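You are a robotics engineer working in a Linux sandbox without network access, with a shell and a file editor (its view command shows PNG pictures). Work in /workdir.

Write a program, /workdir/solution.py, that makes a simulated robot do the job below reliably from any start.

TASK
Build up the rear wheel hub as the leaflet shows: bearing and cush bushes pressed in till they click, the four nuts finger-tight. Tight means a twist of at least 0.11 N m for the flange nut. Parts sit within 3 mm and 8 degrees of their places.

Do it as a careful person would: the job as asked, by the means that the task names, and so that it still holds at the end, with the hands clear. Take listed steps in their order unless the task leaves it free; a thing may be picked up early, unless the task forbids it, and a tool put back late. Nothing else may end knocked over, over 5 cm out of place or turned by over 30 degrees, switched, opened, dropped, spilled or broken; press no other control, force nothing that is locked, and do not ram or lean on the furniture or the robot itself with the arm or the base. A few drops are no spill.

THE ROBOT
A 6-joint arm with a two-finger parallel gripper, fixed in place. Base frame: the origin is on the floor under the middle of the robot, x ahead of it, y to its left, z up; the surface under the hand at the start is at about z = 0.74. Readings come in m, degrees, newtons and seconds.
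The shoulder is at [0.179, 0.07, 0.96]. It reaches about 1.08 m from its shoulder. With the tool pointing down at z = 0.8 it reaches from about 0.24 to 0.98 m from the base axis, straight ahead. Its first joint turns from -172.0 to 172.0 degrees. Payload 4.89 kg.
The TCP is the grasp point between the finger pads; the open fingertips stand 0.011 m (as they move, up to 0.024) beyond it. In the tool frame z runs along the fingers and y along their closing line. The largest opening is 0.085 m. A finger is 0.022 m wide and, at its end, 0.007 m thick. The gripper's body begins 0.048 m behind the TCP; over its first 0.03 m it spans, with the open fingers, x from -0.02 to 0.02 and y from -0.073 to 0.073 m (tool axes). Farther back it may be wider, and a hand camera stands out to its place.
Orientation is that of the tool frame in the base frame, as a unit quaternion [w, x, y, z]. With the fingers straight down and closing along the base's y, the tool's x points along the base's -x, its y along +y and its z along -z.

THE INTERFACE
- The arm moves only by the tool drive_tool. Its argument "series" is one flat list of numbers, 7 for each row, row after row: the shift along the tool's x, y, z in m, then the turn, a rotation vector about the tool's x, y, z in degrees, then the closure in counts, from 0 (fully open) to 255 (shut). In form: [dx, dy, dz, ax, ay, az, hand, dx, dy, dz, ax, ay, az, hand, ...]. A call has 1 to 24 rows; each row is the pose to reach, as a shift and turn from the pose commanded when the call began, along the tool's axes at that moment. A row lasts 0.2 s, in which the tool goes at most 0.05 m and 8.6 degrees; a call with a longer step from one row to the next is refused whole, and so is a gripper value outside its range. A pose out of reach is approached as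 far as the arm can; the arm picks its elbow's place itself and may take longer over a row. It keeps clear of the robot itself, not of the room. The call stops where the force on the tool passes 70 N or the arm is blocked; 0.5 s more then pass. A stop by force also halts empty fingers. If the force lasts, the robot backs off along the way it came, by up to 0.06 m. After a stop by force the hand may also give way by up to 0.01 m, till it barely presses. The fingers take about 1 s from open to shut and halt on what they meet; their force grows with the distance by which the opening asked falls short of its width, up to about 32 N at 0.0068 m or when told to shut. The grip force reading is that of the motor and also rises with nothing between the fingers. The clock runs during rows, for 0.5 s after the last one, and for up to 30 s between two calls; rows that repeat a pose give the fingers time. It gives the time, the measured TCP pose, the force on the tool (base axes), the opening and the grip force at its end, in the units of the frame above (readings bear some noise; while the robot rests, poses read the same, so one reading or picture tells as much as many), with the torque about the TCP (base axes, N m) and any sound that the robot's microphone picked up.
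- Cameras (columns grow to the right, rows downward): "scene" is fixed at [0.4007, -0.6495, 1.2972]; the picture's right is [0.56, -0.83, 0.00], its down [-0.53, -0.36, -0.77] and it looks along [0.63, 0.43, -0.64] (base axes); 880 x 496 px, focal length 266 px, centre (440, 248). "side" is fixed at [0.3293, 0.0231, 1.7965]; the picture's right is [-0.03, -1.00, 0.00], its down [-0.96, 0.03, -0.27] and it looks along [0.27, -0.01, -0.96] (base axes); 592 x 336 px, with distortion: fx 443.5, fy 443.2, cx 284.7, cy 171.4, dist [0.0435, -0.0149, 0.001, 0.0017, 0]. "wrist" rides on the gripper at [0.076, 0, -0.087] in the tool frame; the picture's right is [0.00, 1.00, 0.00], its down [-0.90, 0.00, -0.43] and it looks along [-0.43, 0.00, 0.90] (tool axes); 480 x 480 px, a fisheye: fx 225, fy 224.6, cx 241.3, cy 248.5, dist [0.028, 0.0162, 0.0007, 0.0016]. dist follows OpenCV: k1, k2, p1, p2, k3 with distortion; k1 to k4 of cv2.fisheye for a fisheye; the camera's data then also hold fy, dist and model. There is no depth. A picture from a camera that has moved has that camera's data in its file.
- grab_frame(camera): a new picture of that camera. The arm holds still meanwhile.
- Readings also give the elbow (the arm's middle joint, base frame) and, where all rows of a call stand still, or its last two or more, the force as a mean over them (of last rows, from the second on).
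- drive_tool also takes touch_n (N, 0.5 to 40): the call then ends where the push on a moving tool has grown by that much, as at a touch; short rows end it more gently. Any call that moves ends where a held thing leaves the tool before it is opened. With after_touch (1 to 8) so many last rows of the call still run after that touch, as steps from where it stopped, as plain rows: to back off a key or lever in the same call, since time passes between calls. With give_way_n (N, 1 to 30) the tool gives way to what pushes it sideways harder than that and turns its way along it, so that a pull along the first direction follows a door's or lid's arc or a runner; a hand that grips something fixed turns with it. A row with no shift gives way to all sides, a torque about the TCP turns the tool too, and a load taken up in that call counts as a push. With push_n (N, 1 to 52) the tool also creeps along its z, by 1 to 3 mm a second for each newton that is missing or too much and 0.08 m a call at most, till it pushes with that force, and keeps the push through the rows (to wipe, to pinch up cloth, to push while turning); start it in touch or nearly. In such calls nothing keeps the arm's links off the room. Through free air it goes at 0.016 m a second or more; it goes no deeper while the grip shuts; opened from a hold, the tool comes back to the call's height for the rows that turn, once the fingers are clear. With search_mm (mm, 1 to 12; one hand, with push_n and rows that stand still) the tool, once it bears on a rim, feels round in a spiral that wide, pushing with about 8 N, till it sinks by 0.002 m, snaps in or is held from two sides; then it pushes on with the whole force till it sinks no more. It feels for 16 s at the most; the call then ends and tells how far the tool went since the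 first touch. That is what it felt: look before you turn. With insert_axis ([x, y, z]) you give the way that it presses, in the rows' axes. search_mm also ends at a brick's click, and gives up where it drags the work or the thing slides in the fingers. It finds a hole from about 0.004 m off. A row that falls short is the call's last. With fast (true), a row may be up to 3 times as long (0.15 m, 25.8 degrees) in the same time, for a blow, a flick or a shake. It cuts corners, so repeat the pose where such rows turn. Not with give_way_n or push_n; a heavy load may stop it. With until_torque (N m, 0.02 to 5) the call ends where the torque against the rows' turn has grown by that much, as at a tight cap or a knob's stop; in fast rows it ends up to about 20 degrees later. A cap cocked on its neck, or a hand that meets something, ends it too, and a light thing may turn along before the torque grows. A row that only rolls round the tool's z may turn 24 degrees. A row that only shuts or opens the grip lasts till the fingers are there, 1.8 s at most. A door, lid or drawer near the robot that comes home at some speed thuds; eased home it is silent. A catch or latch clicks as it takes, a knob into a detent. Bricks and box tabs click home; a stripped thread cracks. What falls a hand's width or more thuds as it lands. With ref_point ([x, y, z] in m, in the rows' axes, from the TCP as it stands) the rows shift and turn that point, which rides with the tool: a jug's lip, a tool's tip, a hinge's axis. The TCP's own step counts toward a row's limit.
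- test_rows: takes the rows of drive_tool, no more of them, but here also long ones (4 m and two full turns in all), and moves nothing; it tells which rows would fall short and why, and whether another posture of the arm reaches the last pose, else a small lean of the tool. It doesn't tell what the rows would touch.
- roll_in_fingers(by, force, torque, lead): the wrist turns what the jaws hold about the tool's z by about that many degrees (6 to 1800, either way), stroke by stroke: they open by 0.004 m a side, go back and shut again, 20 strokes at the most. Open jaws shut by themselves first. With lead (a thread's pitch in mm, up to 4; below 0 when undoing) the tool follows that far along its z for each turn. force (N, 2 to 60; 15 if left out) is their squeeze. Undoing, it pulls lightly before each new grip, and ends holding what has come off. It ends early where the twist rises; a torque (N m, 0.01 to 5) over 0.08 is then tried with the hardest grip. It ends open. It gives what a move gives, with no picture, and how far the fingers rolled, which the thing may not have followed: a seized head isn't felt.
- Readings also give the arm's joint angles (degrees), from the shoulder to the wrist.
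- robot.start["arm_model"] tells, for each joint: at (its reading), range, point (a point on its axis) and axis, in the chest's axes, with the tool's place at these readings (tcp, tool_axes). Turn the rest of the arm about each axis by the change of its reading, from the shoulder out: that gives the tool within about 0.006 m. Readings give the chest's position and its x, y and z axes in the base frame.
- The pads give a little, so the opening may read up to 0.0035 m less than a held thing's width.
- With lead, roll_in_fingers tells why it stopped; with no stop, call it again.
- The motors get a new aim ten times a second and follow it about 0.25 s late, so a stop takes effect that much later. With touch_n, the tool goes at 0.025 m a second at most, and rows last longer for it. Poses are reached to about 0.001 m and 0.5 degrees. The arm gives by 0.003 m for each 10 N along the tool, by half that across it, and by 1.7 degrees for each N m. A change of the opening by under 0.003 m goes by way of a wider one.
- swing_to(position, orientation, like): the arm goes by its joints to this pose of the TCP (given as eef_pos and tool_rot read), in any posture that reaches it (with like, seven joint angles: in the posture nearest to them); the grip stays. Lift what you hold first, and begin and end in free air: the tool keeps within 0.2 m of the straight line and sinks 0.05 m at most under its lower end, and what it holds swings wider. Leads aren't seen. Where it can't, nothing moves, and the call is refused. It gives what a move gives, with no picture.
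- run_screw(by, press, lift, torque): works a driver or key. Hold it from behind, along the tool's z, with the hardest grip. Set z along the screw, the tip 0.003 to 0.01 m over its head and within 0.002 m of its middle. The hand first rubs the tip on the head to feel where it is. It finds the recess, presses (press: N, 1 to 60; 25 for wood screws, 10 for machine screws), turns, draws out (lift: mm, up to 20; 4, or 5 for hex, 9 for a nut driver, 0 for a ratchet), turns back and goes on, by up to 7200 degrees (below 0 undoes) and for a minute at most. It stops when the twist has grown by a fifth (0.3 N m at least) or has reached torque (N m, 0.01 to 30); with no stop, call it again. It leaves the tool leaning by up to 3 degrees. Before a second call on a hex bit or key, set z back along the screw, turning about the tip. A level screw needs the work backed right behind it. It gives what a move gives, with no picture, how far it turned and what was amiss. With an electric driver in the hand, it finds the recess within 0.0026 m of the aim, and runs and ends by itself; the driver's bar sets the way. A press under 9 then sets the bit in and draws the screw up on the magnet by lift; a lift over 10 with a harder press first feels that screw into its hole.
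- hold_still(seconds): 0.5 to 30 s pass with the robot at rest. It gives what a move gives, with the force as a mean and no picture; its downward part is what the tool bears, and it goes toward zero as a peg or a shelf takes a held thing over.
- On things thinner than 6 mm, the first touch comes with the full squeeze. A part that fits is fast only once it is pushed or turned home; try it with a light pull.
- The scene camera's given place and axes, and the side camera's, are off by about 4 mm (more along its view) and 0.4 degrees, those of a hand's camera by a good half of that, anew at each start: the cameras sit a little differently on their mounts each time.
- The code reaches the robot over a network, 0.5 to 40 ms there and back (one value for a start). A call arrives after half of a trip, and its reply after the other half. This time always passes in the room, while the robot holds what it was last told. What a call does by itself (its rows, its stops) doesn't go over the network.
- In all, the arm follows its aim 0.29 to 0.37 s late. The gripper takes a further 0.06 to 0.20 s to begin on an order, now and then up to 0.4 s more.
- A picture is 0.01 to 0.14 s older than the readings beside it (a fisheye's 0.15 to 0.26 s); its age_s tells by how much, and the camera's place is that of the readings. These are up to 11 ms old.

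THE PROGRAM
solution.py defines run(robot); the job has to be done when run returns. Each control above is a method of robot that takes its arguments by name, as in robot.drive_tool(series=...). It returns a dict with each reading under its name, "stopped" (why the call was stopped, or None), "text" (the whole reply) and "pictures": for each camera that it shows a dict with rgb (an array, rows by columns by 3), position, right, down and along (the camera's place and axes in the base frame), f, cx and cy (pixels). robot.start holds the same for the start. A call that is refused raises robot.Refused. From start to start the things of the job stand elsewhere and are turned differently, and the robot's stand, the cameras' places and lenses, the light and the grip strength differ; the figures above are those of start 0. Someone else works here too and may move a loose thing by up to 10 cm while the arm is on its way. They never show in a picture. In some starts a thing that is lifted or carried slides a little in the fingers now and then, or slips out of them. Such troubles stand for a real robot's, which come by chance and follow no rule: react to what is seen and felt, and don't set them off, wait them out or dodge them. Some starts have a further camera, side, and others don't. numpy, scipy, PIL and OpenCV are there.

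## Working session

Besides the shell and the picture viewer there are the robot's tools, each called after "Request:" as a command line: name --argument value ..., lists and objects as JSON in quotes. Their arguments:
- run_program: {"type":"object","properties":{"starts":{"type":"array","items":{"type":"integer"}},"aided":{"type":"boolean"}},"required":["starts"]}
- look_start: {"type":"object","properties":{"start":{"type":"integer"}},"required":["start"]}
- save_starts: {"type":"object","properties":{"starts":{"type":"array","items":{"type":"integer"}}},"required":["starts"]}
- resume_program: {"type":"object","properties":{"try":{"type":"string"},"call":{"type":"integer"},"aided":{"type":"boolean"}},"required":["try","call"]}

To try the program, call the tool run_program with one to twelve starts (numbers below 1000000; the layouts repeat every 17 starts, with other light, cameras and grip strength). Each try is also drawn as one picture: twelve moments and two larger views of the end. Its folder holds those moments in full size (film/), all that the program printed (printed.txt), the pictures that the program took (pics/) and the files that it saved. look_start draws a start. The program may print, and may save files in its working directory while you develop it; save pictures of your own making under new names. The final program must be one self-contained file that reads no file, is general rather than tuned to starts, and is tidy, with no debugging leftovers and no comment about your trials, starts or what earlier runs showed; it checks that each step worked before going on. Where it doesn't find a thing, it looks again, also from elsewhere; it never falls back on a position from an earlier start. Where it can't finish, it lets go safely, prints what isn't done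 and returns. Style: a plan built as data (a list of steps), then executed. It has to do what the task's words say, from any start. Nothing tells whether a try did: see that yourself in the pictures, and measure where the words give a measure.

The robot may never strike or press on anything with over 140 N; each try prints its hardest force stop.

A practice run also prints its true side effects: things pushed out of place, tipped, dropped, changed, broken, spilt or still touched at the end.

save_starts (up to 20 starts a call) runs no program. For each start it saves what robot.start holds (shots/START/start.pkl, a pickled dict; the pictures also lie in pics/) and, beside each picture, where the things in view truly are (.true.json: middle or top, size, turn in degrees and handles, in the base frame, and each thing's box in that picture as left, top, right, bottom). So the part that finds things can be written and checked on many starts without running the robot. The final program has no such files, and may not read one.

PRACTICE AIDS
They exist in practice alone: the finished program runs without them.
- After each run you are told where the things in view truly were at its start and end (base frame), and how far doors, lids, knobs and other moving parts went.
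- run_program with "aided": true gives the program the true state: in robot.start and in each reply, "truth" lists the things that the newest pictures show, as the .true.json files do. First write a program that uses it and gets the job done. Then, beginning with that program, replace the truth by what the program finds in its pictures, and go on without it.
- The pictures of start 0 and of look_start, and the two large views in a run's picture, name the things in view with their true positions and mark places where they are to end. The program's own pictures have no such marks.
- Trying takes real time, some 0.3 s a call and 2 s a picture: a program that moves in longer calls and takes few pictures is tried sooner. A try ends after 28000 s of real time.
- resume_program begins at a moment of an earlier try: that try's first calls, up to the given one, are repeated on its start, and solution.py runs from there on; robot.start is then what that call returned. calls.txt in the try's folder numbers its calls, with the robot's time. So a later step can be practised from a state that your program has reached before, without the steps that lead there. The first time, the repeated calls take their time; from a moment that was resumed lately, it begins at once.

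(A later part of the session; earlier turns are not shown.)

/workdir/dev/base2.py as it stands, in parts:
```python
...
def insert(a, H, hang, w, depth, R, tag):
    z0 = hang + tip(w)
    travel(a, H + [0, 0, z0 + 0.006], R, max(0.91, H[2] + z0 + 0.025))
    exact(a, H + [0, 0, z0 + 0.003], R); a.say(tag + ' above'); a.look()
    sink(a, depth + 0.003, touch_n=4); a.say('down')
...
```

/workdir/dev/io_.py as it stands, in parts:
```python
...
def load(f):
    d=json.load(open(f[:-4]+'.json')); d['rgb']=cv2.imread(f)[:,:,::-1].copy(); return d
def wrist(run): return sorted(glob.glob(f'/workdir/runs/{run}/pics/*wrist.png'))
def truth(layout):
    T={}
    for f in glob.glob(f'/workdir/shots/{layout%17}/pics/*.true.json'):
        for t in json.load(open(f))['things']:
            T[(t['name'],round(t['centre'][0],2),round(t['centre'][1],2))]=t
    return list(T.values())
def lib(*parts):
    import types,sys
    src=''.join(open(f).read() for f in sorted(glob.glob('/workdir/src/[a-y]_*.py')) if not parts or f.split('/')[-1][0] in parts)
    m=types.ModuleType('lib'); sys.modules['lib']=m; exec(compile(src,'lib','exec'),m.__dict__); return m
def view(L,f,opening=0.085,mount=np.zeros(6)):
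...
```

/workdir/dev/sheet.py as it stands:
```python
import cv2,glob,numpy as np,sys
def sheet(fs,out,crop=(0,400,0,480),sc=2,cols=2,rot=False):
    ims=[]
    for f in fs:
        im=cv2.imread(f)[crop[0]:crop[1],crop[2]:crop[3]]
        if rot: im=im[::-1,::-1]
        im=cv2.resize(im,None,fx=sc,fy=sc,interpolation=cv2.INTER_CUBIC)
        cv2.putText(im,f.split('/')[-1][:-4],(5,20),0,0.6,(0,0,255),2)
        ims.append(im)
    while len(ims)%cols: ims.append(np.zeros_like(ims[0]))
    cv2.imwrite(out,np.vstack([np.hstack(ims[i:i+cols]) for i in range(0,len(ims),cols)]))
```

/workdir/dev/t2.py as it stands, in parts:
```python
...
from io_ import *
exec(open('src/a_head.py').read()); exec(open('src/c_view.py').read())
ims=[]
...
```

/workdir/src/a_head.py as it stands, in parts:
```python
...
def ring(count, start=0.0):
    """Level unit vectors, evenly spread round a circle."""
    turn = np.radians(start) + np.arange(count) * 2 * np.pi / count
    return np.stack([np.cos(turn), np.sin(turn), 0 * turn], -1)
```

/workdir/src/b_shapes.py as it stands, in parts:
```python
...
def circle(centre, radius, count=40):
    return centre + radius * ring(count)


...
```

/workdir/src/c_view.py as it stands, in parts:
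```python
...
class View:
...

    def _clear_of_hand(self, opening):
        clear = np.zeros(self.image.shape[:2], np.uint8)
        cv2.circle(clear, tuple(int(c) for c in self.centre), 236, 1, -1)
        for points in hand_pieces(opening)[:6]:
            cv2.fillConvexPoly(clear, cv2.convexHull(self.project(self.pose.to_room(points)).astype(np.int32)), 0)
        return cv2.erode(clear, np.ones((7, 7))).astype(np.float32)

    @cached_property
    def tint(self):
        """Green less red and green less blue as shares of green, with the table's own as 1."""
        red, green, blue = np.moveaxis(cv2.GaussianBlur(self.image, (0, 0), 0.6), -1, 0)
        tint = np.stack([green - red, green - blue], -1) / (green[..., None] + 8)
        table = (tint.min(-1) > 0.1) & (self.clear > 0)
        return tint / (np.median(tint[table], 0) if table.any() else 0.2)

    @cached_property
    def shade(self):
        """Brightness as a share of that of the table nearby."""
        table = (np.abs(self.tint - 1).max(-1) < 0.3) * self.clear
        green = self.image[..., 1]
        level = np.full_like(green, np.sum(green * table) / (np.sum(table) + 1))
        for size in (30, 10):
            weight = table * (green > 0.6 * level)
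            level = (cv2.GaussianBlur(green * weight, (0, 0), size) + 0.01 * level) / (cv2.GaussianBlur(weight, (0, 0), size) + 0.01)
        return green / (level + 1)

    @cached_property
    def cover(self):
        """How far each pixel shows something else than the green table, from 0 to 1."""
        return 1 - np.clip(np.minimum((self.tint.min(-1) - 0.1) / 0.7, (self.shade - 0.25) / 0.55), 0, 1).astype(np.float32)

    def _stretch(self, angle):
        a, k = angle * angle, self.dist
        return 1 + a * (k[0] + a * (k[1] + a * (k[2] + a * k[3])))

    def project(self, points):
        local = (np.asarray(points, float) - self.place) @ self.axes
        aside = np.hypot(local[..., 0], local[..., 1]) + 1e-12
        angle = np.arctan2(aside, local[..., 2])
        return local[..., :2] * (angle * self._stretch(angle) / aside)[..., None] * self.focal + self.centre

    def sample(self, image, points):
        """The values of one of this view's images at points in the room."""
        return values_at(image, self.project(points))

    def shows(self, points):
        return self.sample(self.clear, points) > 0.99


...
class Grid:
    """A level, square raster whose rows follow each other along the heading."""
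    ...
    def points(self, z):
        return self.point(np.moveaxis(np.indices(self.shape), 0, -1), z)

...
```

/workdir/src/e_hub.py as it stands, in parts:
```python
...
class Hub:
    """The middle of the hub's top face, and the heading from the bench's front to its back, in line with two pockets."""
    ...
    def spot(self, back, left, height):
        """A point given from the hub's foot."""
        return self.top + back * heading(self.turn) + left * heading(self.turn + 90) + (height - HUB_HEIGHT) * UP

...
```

Request:
run_program --starts '[34,35,36,37,38,44,45,47,49,50]'

```text
start 34: the program ran to its end; ended at 56 s after 43 calls; force stops 0; side effects: none; picture: runs/020_start34/film.png
truly, at the start (base frame, m): distance tube middle [0.573, 0.119, 0.762], turned 179.0 degrees; sprocket carrier middle [0.508, -0.167, 0.761], turned 142.0 degrees; bright drive sprocket middle [0.653, 0.279, 0.757], turned -101.0 degrees; axle collar middle [0.8, 0.02, 0.75], turned -29.0 degrees; wheel bearing middle [0.532, -0.003, 0.746], turned 23.0 degrees; cush bush middle [0.632, -0.287, 0.752], turned 141.0 degrees; cush bush middle [0.639, -0.094, 0.752], turned -60.0 degrees; cush bush middle [0.538, -0.29, 0.752], turned 73.0 degrees; cush bush middle [0.687, -0.324, 0.752], turned 177.0 degrees; flange nut middle [0.796, 0.221, 0.746], turned 138.0 degrees; flange nut middle [0.824, 0.332, 0.746], turned 76.0 degrees; flange nut middle [0.854, 0.273, 0.746], turned -118.0 degrees; flange nut middle [0.719, -0.157, 0.746], turned -147.0 degrees
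truly, at the end (base frame, m): distance tube middle [0.573, 0.119, 0.762], turned 179.0 degrees; sprocket carrier middle [0.508, -0.167, 0.761], turned 142.0 degrees; bright drive sprocket middle [0.653, 0.279, 0.757], turned -101.0 degrees; axle collar middle [0.8, 0.02, 0.75], turned -29.0 degrees; wheel bearing middle [0.532, -0.003, 0.746], turned 23.0 degrees; cush bush middle [0.632, -0.287, 0.752], turned 141.0 degrees; cush bush middle [0.639, -0.094, 0.752], turned -60.0 degrees; cush bush middle [0.538, -0.29, 0.752], turned 73.0 degrees; cush bush middle [0.687, -0.324, 0.752], turned 177.0 degrees; flange nut middle [0.796, 0.221, 0.746], turned 138.0 degrees; flange nut middle [0.824, 0.332, 0.746], turned 76.0 degrees; flange nut middle [0.854, 0.273, 0.746], turned -118.0 degrees; flange nut middle [0.719, -0.157, 0.746], turned -147.0 degrees; hub leaflet middle [0.941, 0.03, 0.873], turned -90.0 degrees; sprocket board middle [0.653, 0.279, 0.747], turned -101.0 degrees
hub 0.988 0.225
[0.66  0.029 0.828] 0.0 [0.6599 0.0299 0.828 ] 0.18 [ 0.3 -1.7  2.3] [-0.41  0.17 -0.14] 42.1
56.2

start 35: the program ran to its end; ended at 60 s after 43 calls; force stops 0; side effects: none; picture: runs/020_start35/film.png
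truly, at the start (base frame, m): distance tube middle [0.345, -0.835, 0.762], turned -142.0 degrees; sprocket carrier middle [0.39, -0.728, 0.761], turned -157.0 degrees; bright drive sprocket middle [0.546, -0.267, 0.757], turned -147.0 degrees; axle collar middle [0.593, -0.592, 0.75], turned 72.0 degrees; wheel bearing middle [0.626, -0.554, 0.746], turned -49.0 degrees; cush bush middle [0.232, -0.407, 0.752], turned -166.0 degrees; cush bush middle [0.261, -0.569, 0.752], turned -154.0 degrees; cush bush middle [0.347, -0.605, 0.752], turned 66.0 degrees; cush bush middle [0.336, -0.509, 0.752], turned -43.0 degrees; flange nut middle [0.778, -0.259, 0.746], turned -86.0 degrees; flange nut middle [0.608, -0.463, 0.746], turned -24.0 degrees; flange nut middle [0.366, -0.43, 0.746], turned -46.0 degrees; flange nut middle [0.658, -0.42, 0.746], turned -58.0 degrees; sprocket board middle [0.546, -0.267, 0.747], turned -147.0 degrees
truly, at the end (base frame, m): distance tube middle [0.345, -0.835, 0.762], turned -142.0 degrees; sprocket carrier middle [0.39, -0.728, 0.761], turned -157.0 degrees; bright drive sprocket middle [0.546, -0.267, 0.757], turned -147.0 degrees; axle collar middle [0.593, -0.592, 0.75], turned 72.0 degrees; wheel bearing middle [0.626, -0.554, 0.746], turned -49.0 degrees; cush bush middle [0.232, -0.407, 0.752], turned -166.0 degrees; cush bush middle [0.261, -0.569, 0.752], turned -154.0 degrees; cush bush middle [0.347, -0.605, 0.752], turned 66.0 degrees; cush bush middle [0.336, -0.509, 0.752], turned -43.0 degrees; flange nut middle [0.778, -0.259, 0.746], turned -86.0 degrees; flange nut middle [0.608, -0.463, 0.746], turned -24.0 degrees; flange nut middle [0.366, -0.43, 0.746], turned -46.0 degrees; flange nut middle [0.658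, -0.42, 0.746], turned -58.0 degrees; hub leaflet middle [0.666, -0.731, 0.873], turned -135.0 degrees; sprocket board middle [0.546, -0.267, 0.747], turned -147.0 degrees
hub 0.931 0.36
[ 0.486 -0.517  0.828] -45.0 [ 0.4882 -0.5164  0.828 ] -44.95 [ 1.5  2.3 -2.3] [ 0.15  0.17 -0.29] 45.3
60.1

start 36: the program ran to its end; ended at 60 s after 43 calls; force stops 0; side effects: none; picture: runs/020_start36/film.png
truly, at the start (base frame, m): distance tube middle [0.774, -0.214, 0.762], turned -150.0 degrees; sprocket carrier middle [0.885, -0.234, 0.761], turned -69.0 degrees; bright drive sprocket middle [0.708, 0.207, 0.757], turned -62.0 degrees; axle collar middle [0.749, -0.154, 0.75], turned 135.0 degrees; wheel bearing middle [0.94, -0.112, 0.746], turned 96.0 degrees; cush bush middle [0.644, -0.233, 0.752], turned -23.0 degrees; cush bush middle [0.951, -0.043, 0.752], turned -23.0 degrees; cush bush middle [0.658, 0.028, 0.752], turned 4.0 degrees; cush bush middle [0.808, -0.388, 0.752], turned 90.0 degrees; flange nut middle [0.908, 0.079, 0.746], turned -124.0 degrees; flange nut middle [0.868, 0.257, 0.746], turned 140.0 degrees; flange nut middle [0.904, 0.131, 0.746], turned 63.0 degrees; flange nut middle [0.865, 0.203, 0.746], turned 39.0 degrees
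truly, at the end (base frame, m): distance tube middle [0.774, -0.214, 0.762], turned -150.0 degrees; sprocket carrier middle [0.885, -0.234, 0.761], turned -69.0 degrees; bright drive sprocket middle [0.708, 0.207, 0.757], turned -62.0 degrees; axle collar middle [0.749, -0.154, 0.75], turned 135.0 degrees; wheel bearing middle [0.94, -0.112, 0.746], turned 96.0 degrees; cush bush middle [0.644, -0.233, 0.752], turned -23.0 degrees; cush bush middle [0.951, -0.043, 0.752], turned -23.0 degrees; cush bush middle [0.658, 0.028, 0.752], turned 4.0 degrees; cush bush middle [0.808, -0.388, 0.752], turned 90.0 degrees; flange nut middle [0.908, 0.079, 0.746], turned -124.0 degrees; flange nut middle [0.868, 0.257, 0.746], turned 140.0 degrees; flange nut middle [0.904, 0.131, 0.746], turned 63.0 degrees; flange nut middle [0.865, 0.203, 0.746], turned 39.0 degrees; hub leaflet middle [1.091, -0.02, 0.873], turned -90.0 degrees; sprocket board middle [0.708, 0.207, 0.747], turned -62.0 degrees
hub 0.961 0.346
[ 0.811 -0.023  0.828] 0.0 [ 0.8101 -0.0203  0.8279] -0.04 [ 2.  -2.4  0.8] [-0.35  0.13 -0.1 ] 45.6
60.3

start 37: the program ran to its end; ended at 60 s after 43 calls; force stops 0; side effects: none; picture: runs/020_start37/film.png
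truly, at the start (base frame, m): distance tube middle [0.437, -0.33, 0.762], turned 15.0 degrees; sprocket carrier middle [0.427, -0.629, 0.761], turned -111.0 degrees; bright drive sprocket middle [0.661, -0.298, 0.757], turned -136.0 degrees; axle collar middle [0.284, -0.554, 0.75], turned -64.0 degrees; wheel bearing middle [0.391, -0.418, 0.746], turned -87.0 degrees; cush bush middle [0.387, -0.311, 0.752], turned -8.0 degrees; cush bush middle [0.308, -0.728, 0.752], turned 7.0 degrees; cush bush middle [0.59, -0.565, 0.752], turned -142.0 degrees; cush bush middle [0.22, -0.433, 0.752], turned 138.0 degrees; flange nut middle [0.889, -0.432, 0.746], turned 147.0 degrees; flange nut middle [0.921, -0.308, 0.746], turned 25.0 degrees; flange nut middle [0.66, -0.486, 0.746], turned -21.0 degrees; flange nut middle [0.543, -0.341, 0.746], turned 56.0 degrees; sprocket board middle [0.661, -0.298, 0.747], turned -136.0 degrees; hub leaflet middle [0.738, -0.668, 0.873], turned -137.0 degrees
truly, at the end (base frame, m): distance tube middle [0.437, -0.33, 0.762], turned 15.0 degrees; sprocket carrier middle [0.427, -0.629, 0.761], turned -111.0 degrees; bright drive sprocket middle [0.661, -0.298, 0.757], turned -136.0 degrees; axle collar middle [0.284, -0.554, 0.75], turned -64.0 degrees; wheel bearing middle [0.391, -0.418, 0.746], turned -87.0 degrees; cush bush middle [0.387, -0.311, 0.752], turned -8.0 degrees; cush bush middle [0.308, -0.728, 0.752], turned 7.0 degrees; cush bush middle [0.59, -0.565, 0.752], turned -142.0 degrees; cush bush middle [0.22, -0.433, 0.752], turned 138.0 degrees; flange nut middle [0.889, -0.432, 0.746], turned 147.0 degrees; flange nut middle [0.921, -0.308, 0.746], turned 25.0 degrees; flange nut middle [0.66, -0.486,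 0.746], turned -21.0 degrees; flange nut middle [0.543, -0.341, 0.746], turned 56.0 degrees; hub leaflet middle [0.738, -0.668, 0.873], turned -137.0 degrees; sprocket board middle [0.661, -0.298, 0.747], turned -136.0 degrees
hub 0.992 0.21
[ 0.521 -0.48   0.828] -45.0 [ 0.5233 -0.4809  0.8281] -45.29 [ 1.2  0.5 -7.4] [-0.53 -0.16  0.26] 45.3
60.2

start 38: the program ran to its end; ended at 63 s after 44 calls; force stops 0; side effects: none; picture: runs/020_start38/film.png
truly, at the start (base frame, m): distance tube middle [0.28, -0.616, 0.762], turned -9.0 degrees; sprocket carrier middle [0.238, -0.731, 0.761], turned -110.0 degrees; bright drive sprocket middle [0.545, -0.441, 0.757], turned -127.0 degrees; axle collar middle [0.029, -0.604, 0.75], turned -44.0 degrees; wheel bearing middle [0.126, -0.824, 0.746], turned -142.0 degrees; cush bush middle [0.338, -0.684, 0.752], turned -79.0 degrees; cush bush middle [0.29, -0.847, 0.752], turned -152.0 degrees; cush bush middle [0.487, -0.703, 0.752], turned 100.0 degrees; cush bush middle [0.163, -0.632, 0.752], turned -5.0 degrees; flange nut middle [0.801, -0.502, 0.746], turned 8.0 degrees; flange nut middle [0.72, -0.395, 0.746], turned -142.0 degrees; flange nut middle [0.295, -0.535, 0.746], turned -178.0 degrees; flange nut middle [0.427, -0.726, 0.746], turned -58.0 degrees; sprocket board middle [0.545, -0.441, 0.747], turned -127.0 degrees; hub leaflet middle [0.648, -0.732, 0.873], turned -133.0 degrees
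truly, at the end (base frame, m): distance tube middle [0.28, -0.616, 0.762], turned -9.0 degrees; sprocket carrier middle [0.238, -0.731, 0.761], turned -110.0 degrees; bright drive sprocket middle [0.545, -0.441, 0.757], turned -127.0 degrees; axle collar middle [0.029, -0.604, 0.75], turned -44.0 degrees; wheel bearing middle [0.126, -0.824, 0.746], turned -142.0 degrees; cush bush middle [0.338, -0.684, 0.752], turned -79.0 degrees; cush bush middle [0.29, -0.847, 0.752], turned -152.0 degrees; cush bush middle [0.487, -0.703, 0.752], turned 100.0 degrees; cush bush middle [0.163, -0.632, 0.752], turned -5.0 degrees; flange nut middle [0.801, -0.502, 0.746], turned 8.0 degrees; flange nut middle [0.72, -0.395, 0.746], turned -142.0 degrees; flange nut middle [0.295, -0.535, 0.746], turned -178.0 degrees; flange nut middle [0.427, -0.726, 0.746], turned -58.0 degrees; hub leaflet middle [0.648, -0.732, 0.873], turned -133.0 degrees; sprocket board middle [0.545, -0.441, 0.747], turned -127.0 degrees
hub 0.986 0.251
[ 0.415 -0.587  0.828] -45.0 [ 0.4172 -0.5873  0.828 ] -45.13 [ 1.8  1.  -2.2] [-0.06 -0.06  0.43] 46.4
63.1

start 44: the program ran to its end; ended at 61 s after 44 calls; force stops 0; side effects: none; picture: runs/020_start44/film.png
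truly, at the start (base frame, m): distance tube middle [0.519, -0.534, 0.762], turned 45.0 degrees; sprocket carrier middle [0.358, -0.861, 0.761], turned -120.0 degrees; bright drive sprocket middle [0.662, -0.496, 0.757], turned -135.0 degrees; axle collar middle [0.108, -0.867, 0.75], turned -174.0 degrees; wheel bearing middle [0.241, -0.736, 0.746], turned 20.0 degrees; cush bush middle [0.469, -0.787, 0.752], turned -83.0 degrees; cush bush middle [0.253, -0.65, 0.752], turned 136.0 degrees; cush bush middle [0.4, -0.503, 0.752], turned -43.0 degrees; cush bush middle [0.335, -0.701, 0.752], turned -165.0 degrees; flange nut middle [0.596, -0.668, 0.746], turned -128.0 degrees; flange nut middle [0.57, -0.713, 0.746], turned 29.0 degrees; flange nut middle [0.745, -0.585, 0.746], turned -107.0 degrees; flange nut middle [0.802, -0.655, 0.746], turned 100.0 degrees; red-ringed bright gear middle [0.011, -0.923, 0.748], turned -135.0 degrees; yellow-ringed dark gear middle [-0.046, -0.979, 0.748], turned -135.0 degrees; blue-ringed dark gear middle [0.074, -0.986, 0.748], turned -135.0 degrees
truly, at the end (base frame, m): distance tube middle [0.519, -0.534, 0.762], turned 45.0 degrees; sprocket carrier middle [0.358, -0.861, 0.761], turned -120.0 degrees; bright drive sprocket middle [0.662, -0.496, 0.757], turned -135.0 degrees; axle collar middle [0.108, -0.867, 0.75], turned -174.0 degrees; wheel bearing middle [0.241, -0.736, 0.746], turned 20.0 degrees; cush bush middle [0.469, -0.787, 0.752], turned -83.0 degrees; cush bush middle [0.253, -0.65, 0.752], turned 136.0 degrees; cush bush middle [0.4, -0.503, 0.752], turned -43.0 degrees; cush bush middle [0.335, -0.701, 0.752], turned -165.0 degrees; flange nut middle [0.596, -0.668, 0.746], turned -128.0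 degrees; flange nut middle [0.57, -0.713, 0.746], turned 29.0 degrees; flange nut middle [0.745, -0.585, 0.746], turned -107.0 degrees; flange nut middle [0.802, -0.655, 0.746], turned 100.0 degrees; hub leaflet middle [0.633, -0.843, 0.873], turned -136.0 degrees; sprocket board middle [0.662, -0.496, 0.747], turned -135.0 degrees
hub 0.91 0.366
[ 0.453 -0.621  0.828] -45.0 [ 0.4523 -0.622   0.828 ] -45.03 [-1.5  0.3 -5.2] [-0.   0.1 -0.2] 46.1
60.8

start 45: the program ran to its end; ended at 61 s after 44 calls; force stops 0; side effects: none; picture: runs/020_start45/film.png
truly, at the start (base frame, m): distance tube middle [0.746, 0.387, 0.762], turned -171.0 degrees; sprocket carrier middle [0.939, 0.215, 0.761], turned -50.0 degrees; bright drive sprocket middle [0.517, 0.397, 0.757], turned -34.0 degrees; axle collar middle [0.777, 0.243, 0.75], turned -64.0 degrees; wheel bearing middle [1.089, 0.239, 0.746], turned -37.0 degrees; cush bush middle [0.688, 0.092, 0.752], turned 174.0 degrees; cush bush middle [0.811, 0.068, 0.752], turned -157.0 degrees; cush bush middle [0.799, 0.417, 0.752], turned 126.0 degrees; cush bush middle [0.796, 0.345, 0.752], turned -89.0 degrees; flange nut middle [0.418, 0.492, 0.746], turned -19.0 degrees; flange nut middle [0.699, 0.74, 0.746], turned 118.0 degrees; flange nut middle [0.587, 0.671, 0.746], turned 7.0 degrees; flange nut middle [0.573, 0.226, 0.746], turned -38.0 degrees; indicator bulb middle [0.184, 0.573, 0.762], turned -45.0 degrees; stop lamp bulb middle [0.145, 0.612, 0.765], turned -45.0 degrees; indicator lens middle [0.23, 0.654, 0.765], turned -45.0 degrees
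truly, at the end (base frame, m): distance tube middle [0.746, 0.387, 0.762], turned -171.0 degrees; sprocket carrier middle [0.939, 0.215, 0.761], turned -50.0 degrees; bright drive sprocket middle [0.517, 0.397, 0.757], turned -34.0 degrees; axle collar middle [0.777, 0.243, 0.75], turned -64.0 degrees; wheel bearing middle [1.089, 0.239, 0.746], turned -37.0 degrees; cush bush middle [0.688, 0.092, 0.752], turned 174.0 degrees; cush bush middle [0.811, 0.068, 0.752], turned -157.0 degrees; cush bush middle [0.799, 0.417, 0.752], turned 126.0 degrees; cush bush middle [0.796, 0.345, 0.752], turned -89.0 degrees; flange nut middle [0.418, 0.492, 0.746], turned -19.0 degrees; flange nut middle [0.699, 0.74, 0.746], turned 118.0 degrees; flange nut middle [0.587, 0.671, 0.746], turned 7.0 degrees; flange nut middle [0.573, 0.226, 0.746], turned -38.0 degrees; hub leaflet middle [0.941, 0.464, 0.873], turned -46.0 degrees; sprocket board middle [0.517, 0.397, 0.747], turned -34.0 degrees
hub 0.878 0.323
[0.694 0.313 0.828] 45.0 [0.693  0.3113 0.8279] 45.1 [-0.3 -0.7 -4.3] [ 0.16 -0.06 -0.28] 46.0
60.7

start 47: the program ran to its end; ended at 61 s after 43 calls; force stops 0; side effects: none; picture: runs/020_start47/film.png
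truly, at the start (base frame, m): distance tube middle [0.622, -0.628, 0.762], turned 84.0 degrees; sprocket carrier middle [0.499, -0.703, 0.761], turned -106.0 degrees; bright drive sprocket middle [0.675, -0.343, 0.757], turned -135.0 degrees; axle collar middle [0.284, -0.663, 0.75], turned 164.0 degrees; wheel bearing middle [0.364, -0.448, 0.746], turned -80.0 degrees; cush bush middle [0.246, -0.72, 0.752], turned -76.0 degrees; cush bush middle [0.503, -0.858, 0.752], turned -30.0 degrees; cush bush middle [0.543, -0.38, 0.752], turned -50.0 degrees; cush bush middle [0.33, -0.497, 0.752], turned -138.0 degrees; flange nut middle [0.756, -0.433, 0.746], turned 67.0 degrees; flange nut middle [0.854, -0.312, 0.746], turned -132.0 degrees; flange nut middle [0.717, -0.462, 0.746], turned 146.0 degrees; flange nut middle [0.387, -0.541, 0.746], turned -145.0 degrees; sprocket board middle [0.675, -0.343, 0.747], turned -135.0 degrees
truly, at the end (base frame, m): distance tube middle [0.622, -0.628, 0.762], turned 84.0 degrees; sprocket carrier middle [0.499, -0.703, 0.761], turned -106.0 degrees; bright drive sprocket middle [0.675, -0.343, 0.757], turned -135.0 degrees; axle collar middle [0.284, -0.663, 0.75], turned 164.0 degrees; wheel bearing middle [0.364, -0.448, 0.746], turned -80.0 degrees; cush bush middle [0.246, -0.72, 0.752], turned -76.0 degrees; cush bush middle [0.503, -0.858, 0.752], turned -30.0 degrees; cush bush middle [0.543, -0.38, 0.752], turned -50.0 degrees; cush bush middle [0.33, -0.497, 0.752], turned -138.0 degrees; flange nut middle [0.756, -0.433, 0.746], turned 67.0 degrees; flange nut middle [0.854, -0.312, 0.746], turned -132.0 degrees; flange nut middle [0.717, -0.462, 0.746], turned 146.0 degrees; flange nut middle [0.387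, -0.541, 0.746], turned -145.0 degrees; hub leaflet middle [0.757, -0.715, 0.873], turned -135.0 degrees; sprocket board middle [0.675, -0.343, 0.747], turned -135.0 degrees
hub 0.989 0.293
[ 0.559 -0.514  0.828] -45.0 [ 0.5587 -0.5162  0.828 ] -44.95 [-1.6  1.3 -1.3] [-0.06  0.14  0.09] 46.2
61.2

start 49: the program ran to its end; ended at 60 s after 43 calls; force stops 0; side effects: none; picture: runs/020_start49/film.png
truly, at the start (base frame, m): distance tube middle [0.491, -0.617, 0.762], turned -48.0 degrees; sprocket carrier middle [0.44, -0.765, 0.761], turned -39.0 degrees; bright drive sprocket middle [0.74, -0.382, 0.757], turned -135.0 degrees; axle collar middle [0.632, -0.637, 0.75], turned -174.0 degrees; wheel bearing middle [0.38, -0.379, 0.746], turned 77.0 degrees; cush bush middle [0.294, -0.594, 0.752], turned -156.0 degrees; cush bush middle [0.297, -0.707, 0.752], turned -172.0 degrees; cush bush middle [0.364, -0.491, 0.752], turned 39.0 degrees; cush bush middle [0.437, -0.59, 0.752], turned -168.0 degrees; flange nut middle [0.663, -0.593, 0.746], turned -130.0 degrees; flange nut middle [0.898, -0.323, 0.746], turned 93.0 degrees; flange nut middle [0.849, -0.483, 0.746], turned 144.0 degrees; flange nut middle [0.678, -0.484, 0.746], turned 136.0 degrees
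truly, at the end (base frame, m): distance tube middle [0.491, -0.617, 0.762], turned -48.0 degrees; sprocket carrier middle [0.44, -0.765, 0.761], turned -39.0 degrees; bright drive sprocket middle [0.74, -0.382, 0.757], turned -135.0 degrees; axle collar middle [0.632, -0.637, 0.75], turned -174.0 degrees; wheel bearing middle [0.38, -0.379, 0.746], turned 77.0 degrees; cush bush middle [0.294, -0.594, 0.752], turned -156.0 degrees; cush bush middle [0.297, -0.707, 0.752], turned -172.0 degrees; cush bush middle [0.364, -0.491, 0.752], turned 39.0 degrees; cush bush middle [0.437, -0.59, 0.752], turned -168.0 degrees; flange nut middle [0.663, -0.593, 0.746], turned -130.0 degrees; flange nut middle [0.898, -0.323, 0.746], turned 93.0 degrees; flange nut middle [0.849, -0.483, 0.746], turned 144.0 degrees; flange nut middle [0.678, -0.484, 0.746], turned 136.0 degrees; hub leaflet middle [0.739, -0.727, 0.873], turned -135.0 degrees; sprocket board middle [0.74, -0.382, 0.747], turned -135.0 degrees
hub 0.984 0.239
[ 0.557 -0.516  0.828] -45.0 [ 0.5586 -0.516   0.8281] -45.09 [ 0.6 -0.   0.9] [-0.26  0.08  0.16] 44.7
60.0

start 50: the program ran to its end; ended at 71 s after 53 calls; force stops 0; side effects: none; picture: runs/020_start50/film.png
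truly, at the start (base frame, m): distance tube middle [0.63, 0.297, 0.762], turned -113.0 degrees; sprocket carrier middle [0.799, 0.335, 0.761], turned 161.0 degrees; bright drive sprocket middle [0.249, 0.52, 0.757], turned -18.0 degrees; axle collar middle [0.559, 0.271, 0.75], turned 174.0 degrees; wheel bearing middle [0.578, 0.346, 0.746], turned 106.0 degrees; cush bush middle [0.664, 0.128, 0.752], turned -107.0 degrees; cush bush middle [0.661, 0.424, 0.752], turned -53.0 degrees; cush bush middle [0.476, 0.237, 0.752], turned -18.0 degrees; cush bush middle [0.662, 0.364, 0.752], turned 145.0 degrees; flange nut middle [0.353, 0.392, 0.746], turned 101.0 degrees; flange nut middle [0.483, 0.633, 0.746], turned -75.0 degrees; flange nut middle [0.63, 0.459, 0.746], turned 37.0 degrees; flange nut middle [0.542, 0.541, 0.746], turned -132.0 degrees; sprocket board middle [0.249, 0.52, 0.747], turned -18.0 degrees; indicator bulb middle [-0.028, 0.714, 0.762], turned -45.0 degrees; indicator lens middle [0.018, 0.795, 0.765], turned -45.0 degrees
truly, at the end (base frame, m): distance tube middle [0.63, 0.297, 0.762], turned -113.0 degrees; sprocket carrier middle [0.799, 0.335, 0.761], turned 161.0 degrees; bright drive sprocket middle [0.249, 0.52, 0.757], turned -18.0 degrees; axle collar middle [0.559, 0.271, 0.75], turned 174.0 degrees; wheel bearing middle [0.578, 0.346, 0.746], turned 106.0 degrees; cush bush middle [0.664, 0.128, 0.752], turned -107.0 degrees; cush bush middle [0.661, 0.424, 0.752], turned -53.0 degrees; cush bush middle [0.476, 0.237, 0.752], turned -18.0 degrees; cush bush middle [0.662, 0.364, 0.752], turned 145.0 degrees; flange nut middle [0.353, 0.392, 0.746], turned 101.0 degrees; flange nut middle [0.483, 0.633, 0.746], turned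 -75.0 degrees; flange nut middle [0.63, 0.459, 0.746], turned 37.0 degrees; flange nut middle [0.542, 0.541, 0.746], turned -132.0 degrees; hub leaflet middle [0.632, 0.69, 0.873], turned -40.0 degrees; sprocket board middle [0.249, 0.52, 0.747], turned -18.0 degrees
hub 0.995 0.203
[0.481 0.455 0.828] 45.0 [0.4814 0.4526 0.828 ] 44.96 [-1.7 -1.7 -1.3] [-0.35 -0.08  0.01] 56.8
71.4
```

```bash
cd /workdir && ls runs/020_start45 && python3 -c "
import sys; sys.path.insert(0,'dev')
from sheet import *
import glob
fs=sorted(glob.glob('runs/020_start45/pics/*wrist.png'))[-6:]+sorted(glob.glob('runs/020_start44/pics/*wrist.png'))[-6:]
sheet(fs,'v/a.png',crop=(0,400,0,480),sc=1.2,cols=3)
"
```

```text
calls.txt
film
film.png
hub.pkl
pics
printed.txt
solution.py
```

View /workdir/v/a.png

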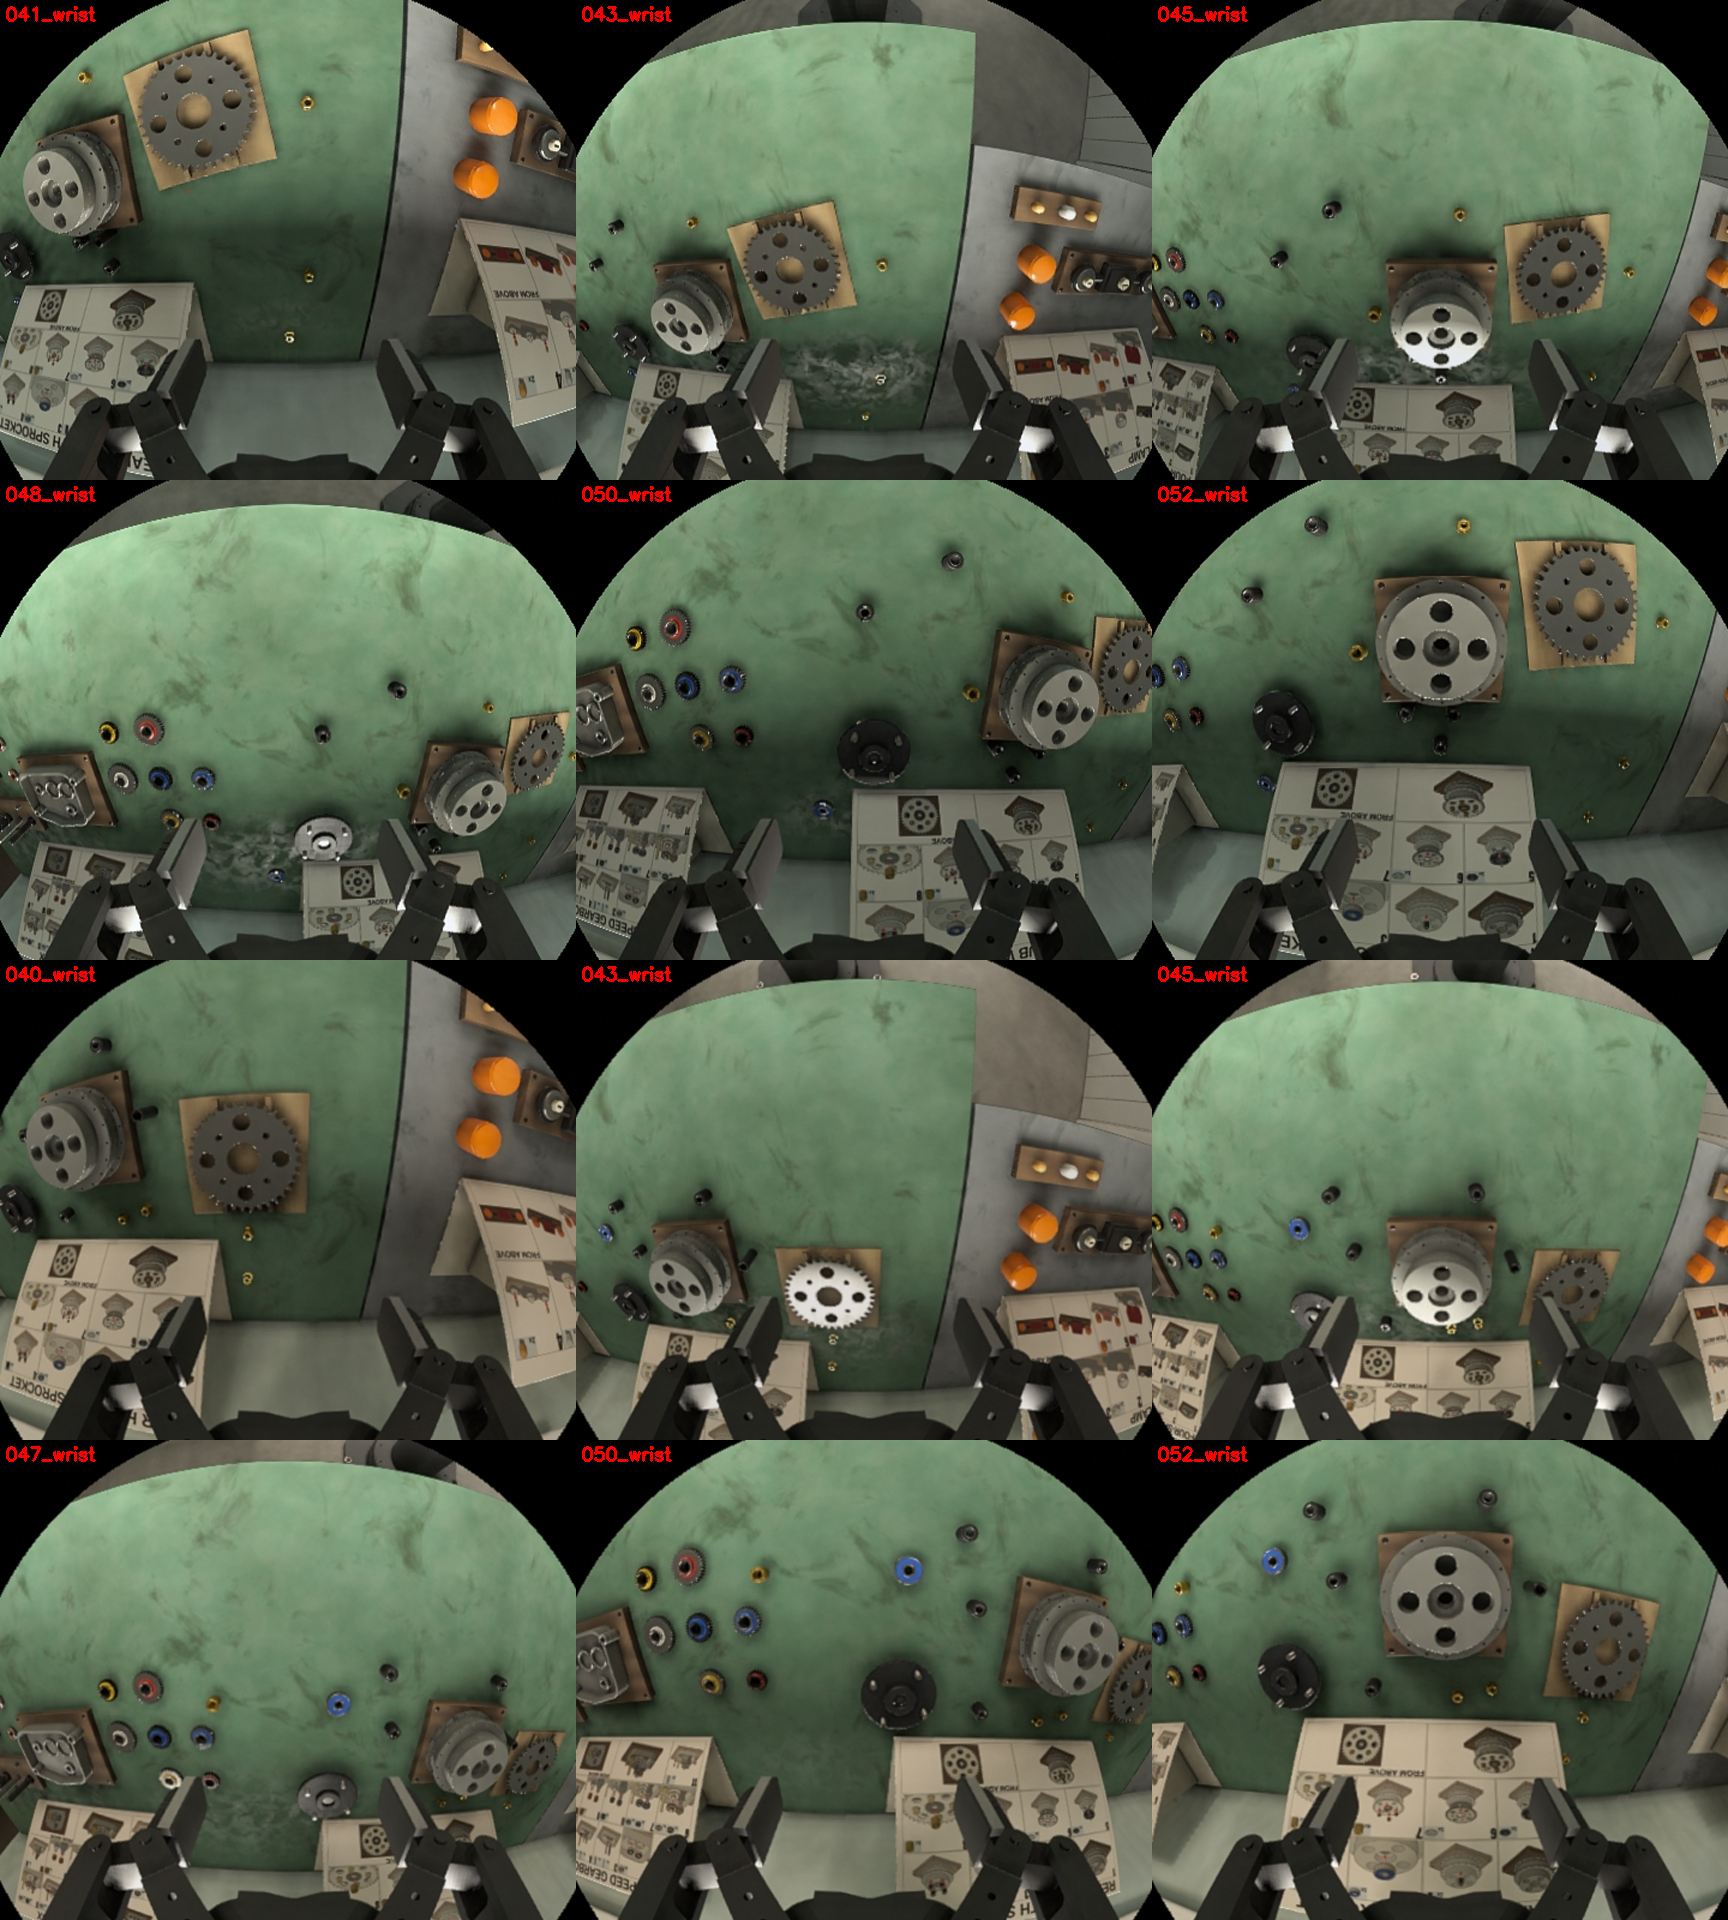

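```bash
cd /workdir && cat >> dev/io_.py <<'E'
def survey(L,run):
    import pickle
    h=pickle.load(open(f'/workdir/runs/{run}/hub.pkl','rb'))
    return L.Hub(h['top'],h['turn']),[view(L,f,0.085,h['mount']) for f in wrist(run)[-6:]]
E
cat > dev/t5.py <<'E'
import sys,time; sys.path.insert(0,'dev')
from io_ import *
L=lib('a','b','c','d','e')
ims=[]
for s in (45,44,35,36,38,50):
    hub,V=survey(L,f'020_start{s}')
    g=L.Grid(hub.top,0.52,0.002,hub.turn)
    P=g.points(hub.table+0.002)
    C=np.array([np.where(v.shows(P),v.sample(v.cover,P),1) for v in V])
    hull=C.min(0).clip(0,1)
    im=(hull*255).astype(np.uint8)[::-1,::-1][60:440]
    ims.append(im)
cv2.imwrite('v/a.png',np.vstack([np.hstack(ims[:3]),np.hstack(ims[3:])]))
E
python3 dev/t5.py
```

```text
(no output)
```

View /workdir/v/a.png

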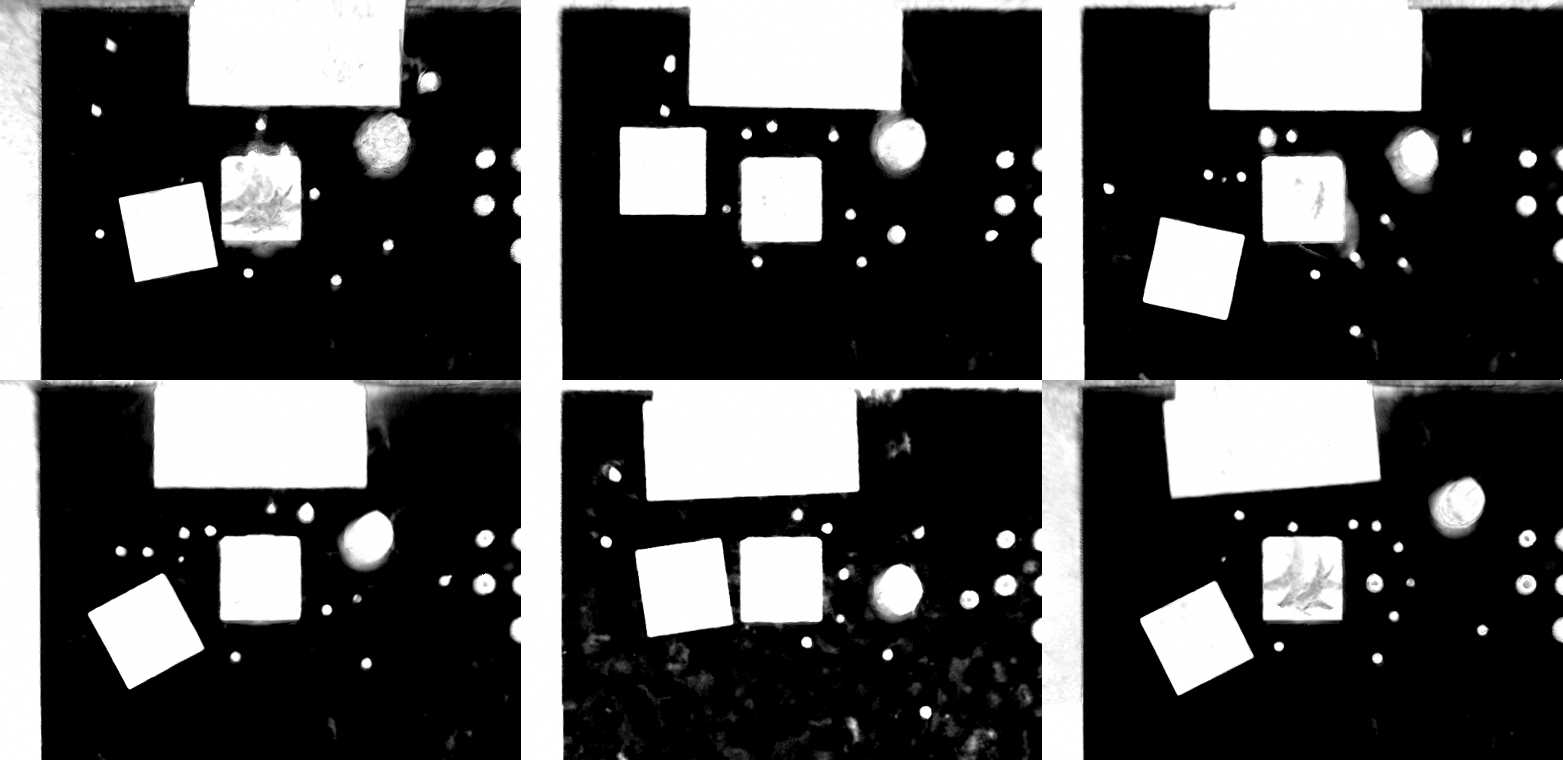

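```bash
cd /workdir && cat > dev/t6.py <<'E'
import sys,time; sys.path.insert(0,'dev')
from io_ import *
L=lib('a','b','c','d','e')
for s in (34,35,36,37,38,44,45,47,49,50):
    hub,V=survey(L,f'020_start{s}')
    v=V[-1]
    I=np.log(v.image+6); ch=np.stack([I[...,0]-I[...,1],I[...,2]-I[...,1]],-1)
    tb=(np.abs(v.tint-1).max(-1)<0.5)&(v.clear>0)
    t=np.median(ch[tb],0)
    def at(P): return (np.median(v.sample(ch,P),0)-t).round(2)
    out=[s,t.round(2),'spread',(np.percentile(ch[tb],[2,98],0)-t).round(2).ravel(),'hub',at(hub.top+0.037*L.ring(4,hub.turn+45)),'plate',at(hub.spot(0,0,0.02)+0.095*L.ring(4,hub.turn+45))]
    print(*out)
    out=[]
    for T in truth(s):
        if T['name'] in ('distance tube','wheel bearing','cush bush','flange nut','axle collar','sprocket carrier'):
            c=np.array(T['centre']); r=T['size'][0]*0.33
            w=min(V,key=lambda w:np.linalg.norm(w.project(c)-w.centre+[0,60]))
            I=np.log(cv2.GaussianBlur(w.image,(0,0),0.6)+6); ch=np.stack([I[...,0]-I[...,1],I[...,2]-I[...,1]],-1)
            P=L.circle(c,r)
            q=np.log(w.sample(w.image,P).mean(0)+6)
            out.append('%s %.2f %.2f %.2f'%(T['name'].split()[-1][:4],q[0]-q[1]-t[0],q[2]-q[1]-t[1],w.sample(w.shade,P).mean()))
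    print('     ',' | '.join(sorted(out)))
E
python3 dev/t6.py
```

```text
34 [-0.21 -0.23] spread [-0.03 -0.03  0.06  0.03] hub [0.23 0.16] plate [0.39 0.04]
      bear 0.02 0.58 1.08 | bush 0.21 0.16 0.34 | bush 0.21 0.17 0.43 | bush 0.21 0.17 0.56 | bush 0.23 0.17 0.45 | carr 0.23 0.21 0.72 | coll 0.30 -0.20 0.99 | nut 0.27 -0.21 1.00 | nut 0.30 -0.38 0.99 | nut 0.33 -0.38 1.03 | nut 0.33 -0.45 1.04 | tube 0.15 0.10 0.35
35 [-0.19 -0.26] spread [-0.04 -0.04  0.05  0.05] hub [0.23 0.18] plate [0.4  0.02]
      bear -0.04 0.69 0.88 | bush 0.20 0.13 0.23 | bush 0.24 0.18 0.36 | bush 0.25 0.16 0.42 | bush 0.25 0.18 0.32 | carr 0.22 0.20 0.40 | coll 0.42 -0.63 1.02 | nut 0.33 -0.39 0.79 | nut 0.34 -0.37 0.89 | nut 0.36 -0.33 0.98 | nut 0.39 -0.48 1.02 | tube 0.18 0.10 0.41
36 [-0.15 -0.26] spread [-0.04 -0.03  0.05  0.03] hub [0.22 0.17] plate [0.4  0.04]
      bear 0.10 0.48 1.28 | bush 0.20 0.16 0.38 | bush 0.21 0.17 0.39 | bush 0.21 0.17 0.44 | bush 0.22 0.16 0.46 | carr 0.22 0.21 0.97 | coll 0.25 -0.11 0.83 | nut 0.25 -0.29 1.08 | nut 0.26 -0.26 1.24 | nut 0.26 -0.27 1.10 | nut 0.29 -0.36 1.05 | tube 0.09 0.07 0.37
37 [-0.21 -0.24] spread [-0.04 -0.04  0.06  0.04] hub [0.22 0.18] plate [0.4  0.04]
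      bear -0.12 0.70 0.91 | bush 0.21 0.20 0.41 | bush 0.22 0.19 0.49 | bush 0.23 0.17 0.43 | bush 0.23 0.18 0.47 | carr 0.23 0.22 0.58 | coll 0.32 -0.37 0.85 | nut 0.27 -0.37 0.98 | nut 0.32 -0.38 1.05 | nut 0.37 -0.58 0.99 | nut 0.38 -0.64 0.88 | tube 0.09 0.10 0.32
38 [-0.11 -0.34] spread [-0.04 -0.03  0.04  0.03] hub [0.24 0.14] plate [0.41 0.02]
      bear 0.08 0.52 1.14 | bush 0.24 0.16 0.44 | bush 0.24 0.17 0.40 | bush 0.24 0.18 0.48 | bush 0.24 0.19 0.63 | carr 0.23 0.22 1.09 | coll 0.37 -0.47 0.78 | nut 0.29 -0.27 1.12 | nut 0.32 -0.23 1.28 | nut 0.32 -0.34 0.87 | tube 0.15 0.08 0.39
44 [-0.21 -0.27] spread [-0.04 -0.06  0.06  0.03] hub [0.24 0.15] plate [0.41 0.02]
      bear -0.16 0.76 0.82 | bush 0.23 0.17 0.47 | bush 0.25 0.17 0.46 | bush 0.26 0.12 0.37 | bush 0.26 0.14 0.34 | carr 0.23 0.20 0.40 | coll 0.42 -0.64 0.70 | nut 0.35 -0.24 1.59 | nut 0.36 -0.43 1.32 | nut 0.38 -0.40 1.27 | nut 0.40 -0.47 1.48 | tube 0.19 0.09 0.40
45 [-0.24 -0.28] spread [-0.05 -0.06  0.07  0.04] hub [0.25 0.15] plate [0.42 0.04]
      bear 0.14 0.42 1.41 | bush 0.23 0.16 0.44 | bush 0.24 0.17 0.32 | bush 0.24 0.17 0.35 | bush 0.24 0.19 0.36 | carr 0.23 0.19 0.40 | coll 0.41 -0.60 0.83 | nut 0.28 -0.02 1.85 | nut 0.33 -0.34 1.38 | nut 0.35 -0.43 0.70 | nut 0.38 -0.26 0.96 | tube 0.30 0.06 0.25
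47 [-0.18 -0.29] spread [-0.03 -0.03  0.05  0.03] hub [0.23 0.17] plate [0.39 0.02]
      bear -0.17 0.63 0.86 | bush 0.22 0.16 0.34 | bush 0.23 0.16 0.39 | bush 0.23 0.16 0.43 | bush 0.23 0.16 0.51 | carr 0.22 0.21 0.75 | coll 0.29 -0.27 0.94 | nut 0.32 -0.35 1.16 | nut 0.32 -0.36 1.14 | nut 0.33 -0.40 0.85 | nut 0.34 -0.39 1.00 | tube 0.20 0.11 0.52
49 [-0.2  -0.28] spread [-0.04 -0.03  0.06  0.04] hub [0.24 0.16] plate [0.41 0.03]
      bear -0.26 0.80 0.81 | bush 0.21 0.15 0.39 | bush 0.22 0.19 0.45 | bush 0.23 0.17 0.42 | bush 0.24 0.18 0.43 | carr 0.23 0.21 0.65 | coll 0.33 -0.22 1.61 | nut 0.33 -0.33 1.84 | nut 0.33 -0.40 1.71 | nut 0.36 -0.41 1.17 | nut 0.36 -0.46 0.93 | tube 0.09 0.05 0.35
50 [-0.22 -0.25] spread [-0.05 -0.04  0.07  0.04] hub [0.22 0.16] plate [0.39 0.02]
      bear 0.11 0.42 1.09 | bush 0.19 0.15 0.32 | bush 0.20 0.15 0.29 | bush 0.20 0.15 0.36 | bush 0.21 0.14 0.39 | carr 0.22 0.20 1.02 | coll 0.28 -0.22 0.70 | nut 0.30 -0.33 0.83 | nut 0.30 -0.37 1.14 | nut 0.30 -0.40 0.93 | nut 0.32 -0.51 0.93 | tube 0.05 -0.01 0.28
```

```bash
cd /workdir && python3 - <<'E'
s=open('src/c_view.py').read()
old=s[s.index("    @cached_property\n    def tint"):s.index("    def _stretch")]
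new='''    @cached_property
    def tint(self):
        """The logarithms of red and of blue over green, less those of the green table."""
        colour = np.log(cv2.GaussianBlur(self.image, (0, 0), 0.6) + 6)
        tint = colour[..., ::2] - colour[..., 1:2]
        table = (tint.sum(-1) < -0.3) & (tint[..., 0] < 0) & (self.clear > 0)
        return tint - (np.median(tint[table], 0) if table.any() else -0.22)

    @cached_property
    def shade(self):
        """Brightness as a share of that of the table nearby."""
        table = (np.linalg.norm(self.tint, axis=-1) < 0.09) * self.clear
        green = self.image[..., 1]
        level = np.full_like(green, np.sum(green * table) / (np.sum(table) + 1))
        for size, least in ((30, 0.0), (8, 0.5)):
            weight = table * (green > least * level)
            level = (cv2.GaussianBlur(green * weight, (0, 0), size) + 0.01 * level) / (cv2.GaussianBlur(weight, (0, 0), size) + 0.01)
        return green / (level + 1)

    @cached_property
    def cover(self):
        """How far each pixel shows something else than the green table, from 0 to 1."""
        return np.clip(np.maximum((np.linalg.norm(self.tint, axis=-1) - 0.06) / 0.2, (0.85 - self.shade) / 0.5), 0, 1).astype(np.float32)

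'''
s=s.replace(old,new)
open('src/c_view.py','w').write(s)
E
cat > dev/t5.py <<'E'
import sys,time; sys.path.insert(0,'dev')
from io_ import *
L=lib('a','b','c','d','e')
ims=[]
for s in (45,44,35,36,38,50):
    hub,V=survey(L,f'020_start{s}')
    g=L.Grid(hub.top,0.52,0.002,hub.turn)
    H=[]
    for z in (0.003,0.01):
        P=g.points(hub.table+z)
        C=np.array([np.where(v.shows(P),v.sample(v.cover,P),1) for v in V])
        H.append(C.min(0).clip(0,1))
    hull=np.mean(H,0)
    im=(hull*255).astype(np.uint8)[::-1,::-1][60:440]
    ims.append(im)
cv2.imwrite('v/a.png',np.vstack([np.hstack(ims[:3]),np.hstack(ims[3:])]))
E
python3 dev/t5.py
```

```text
(no output)
```

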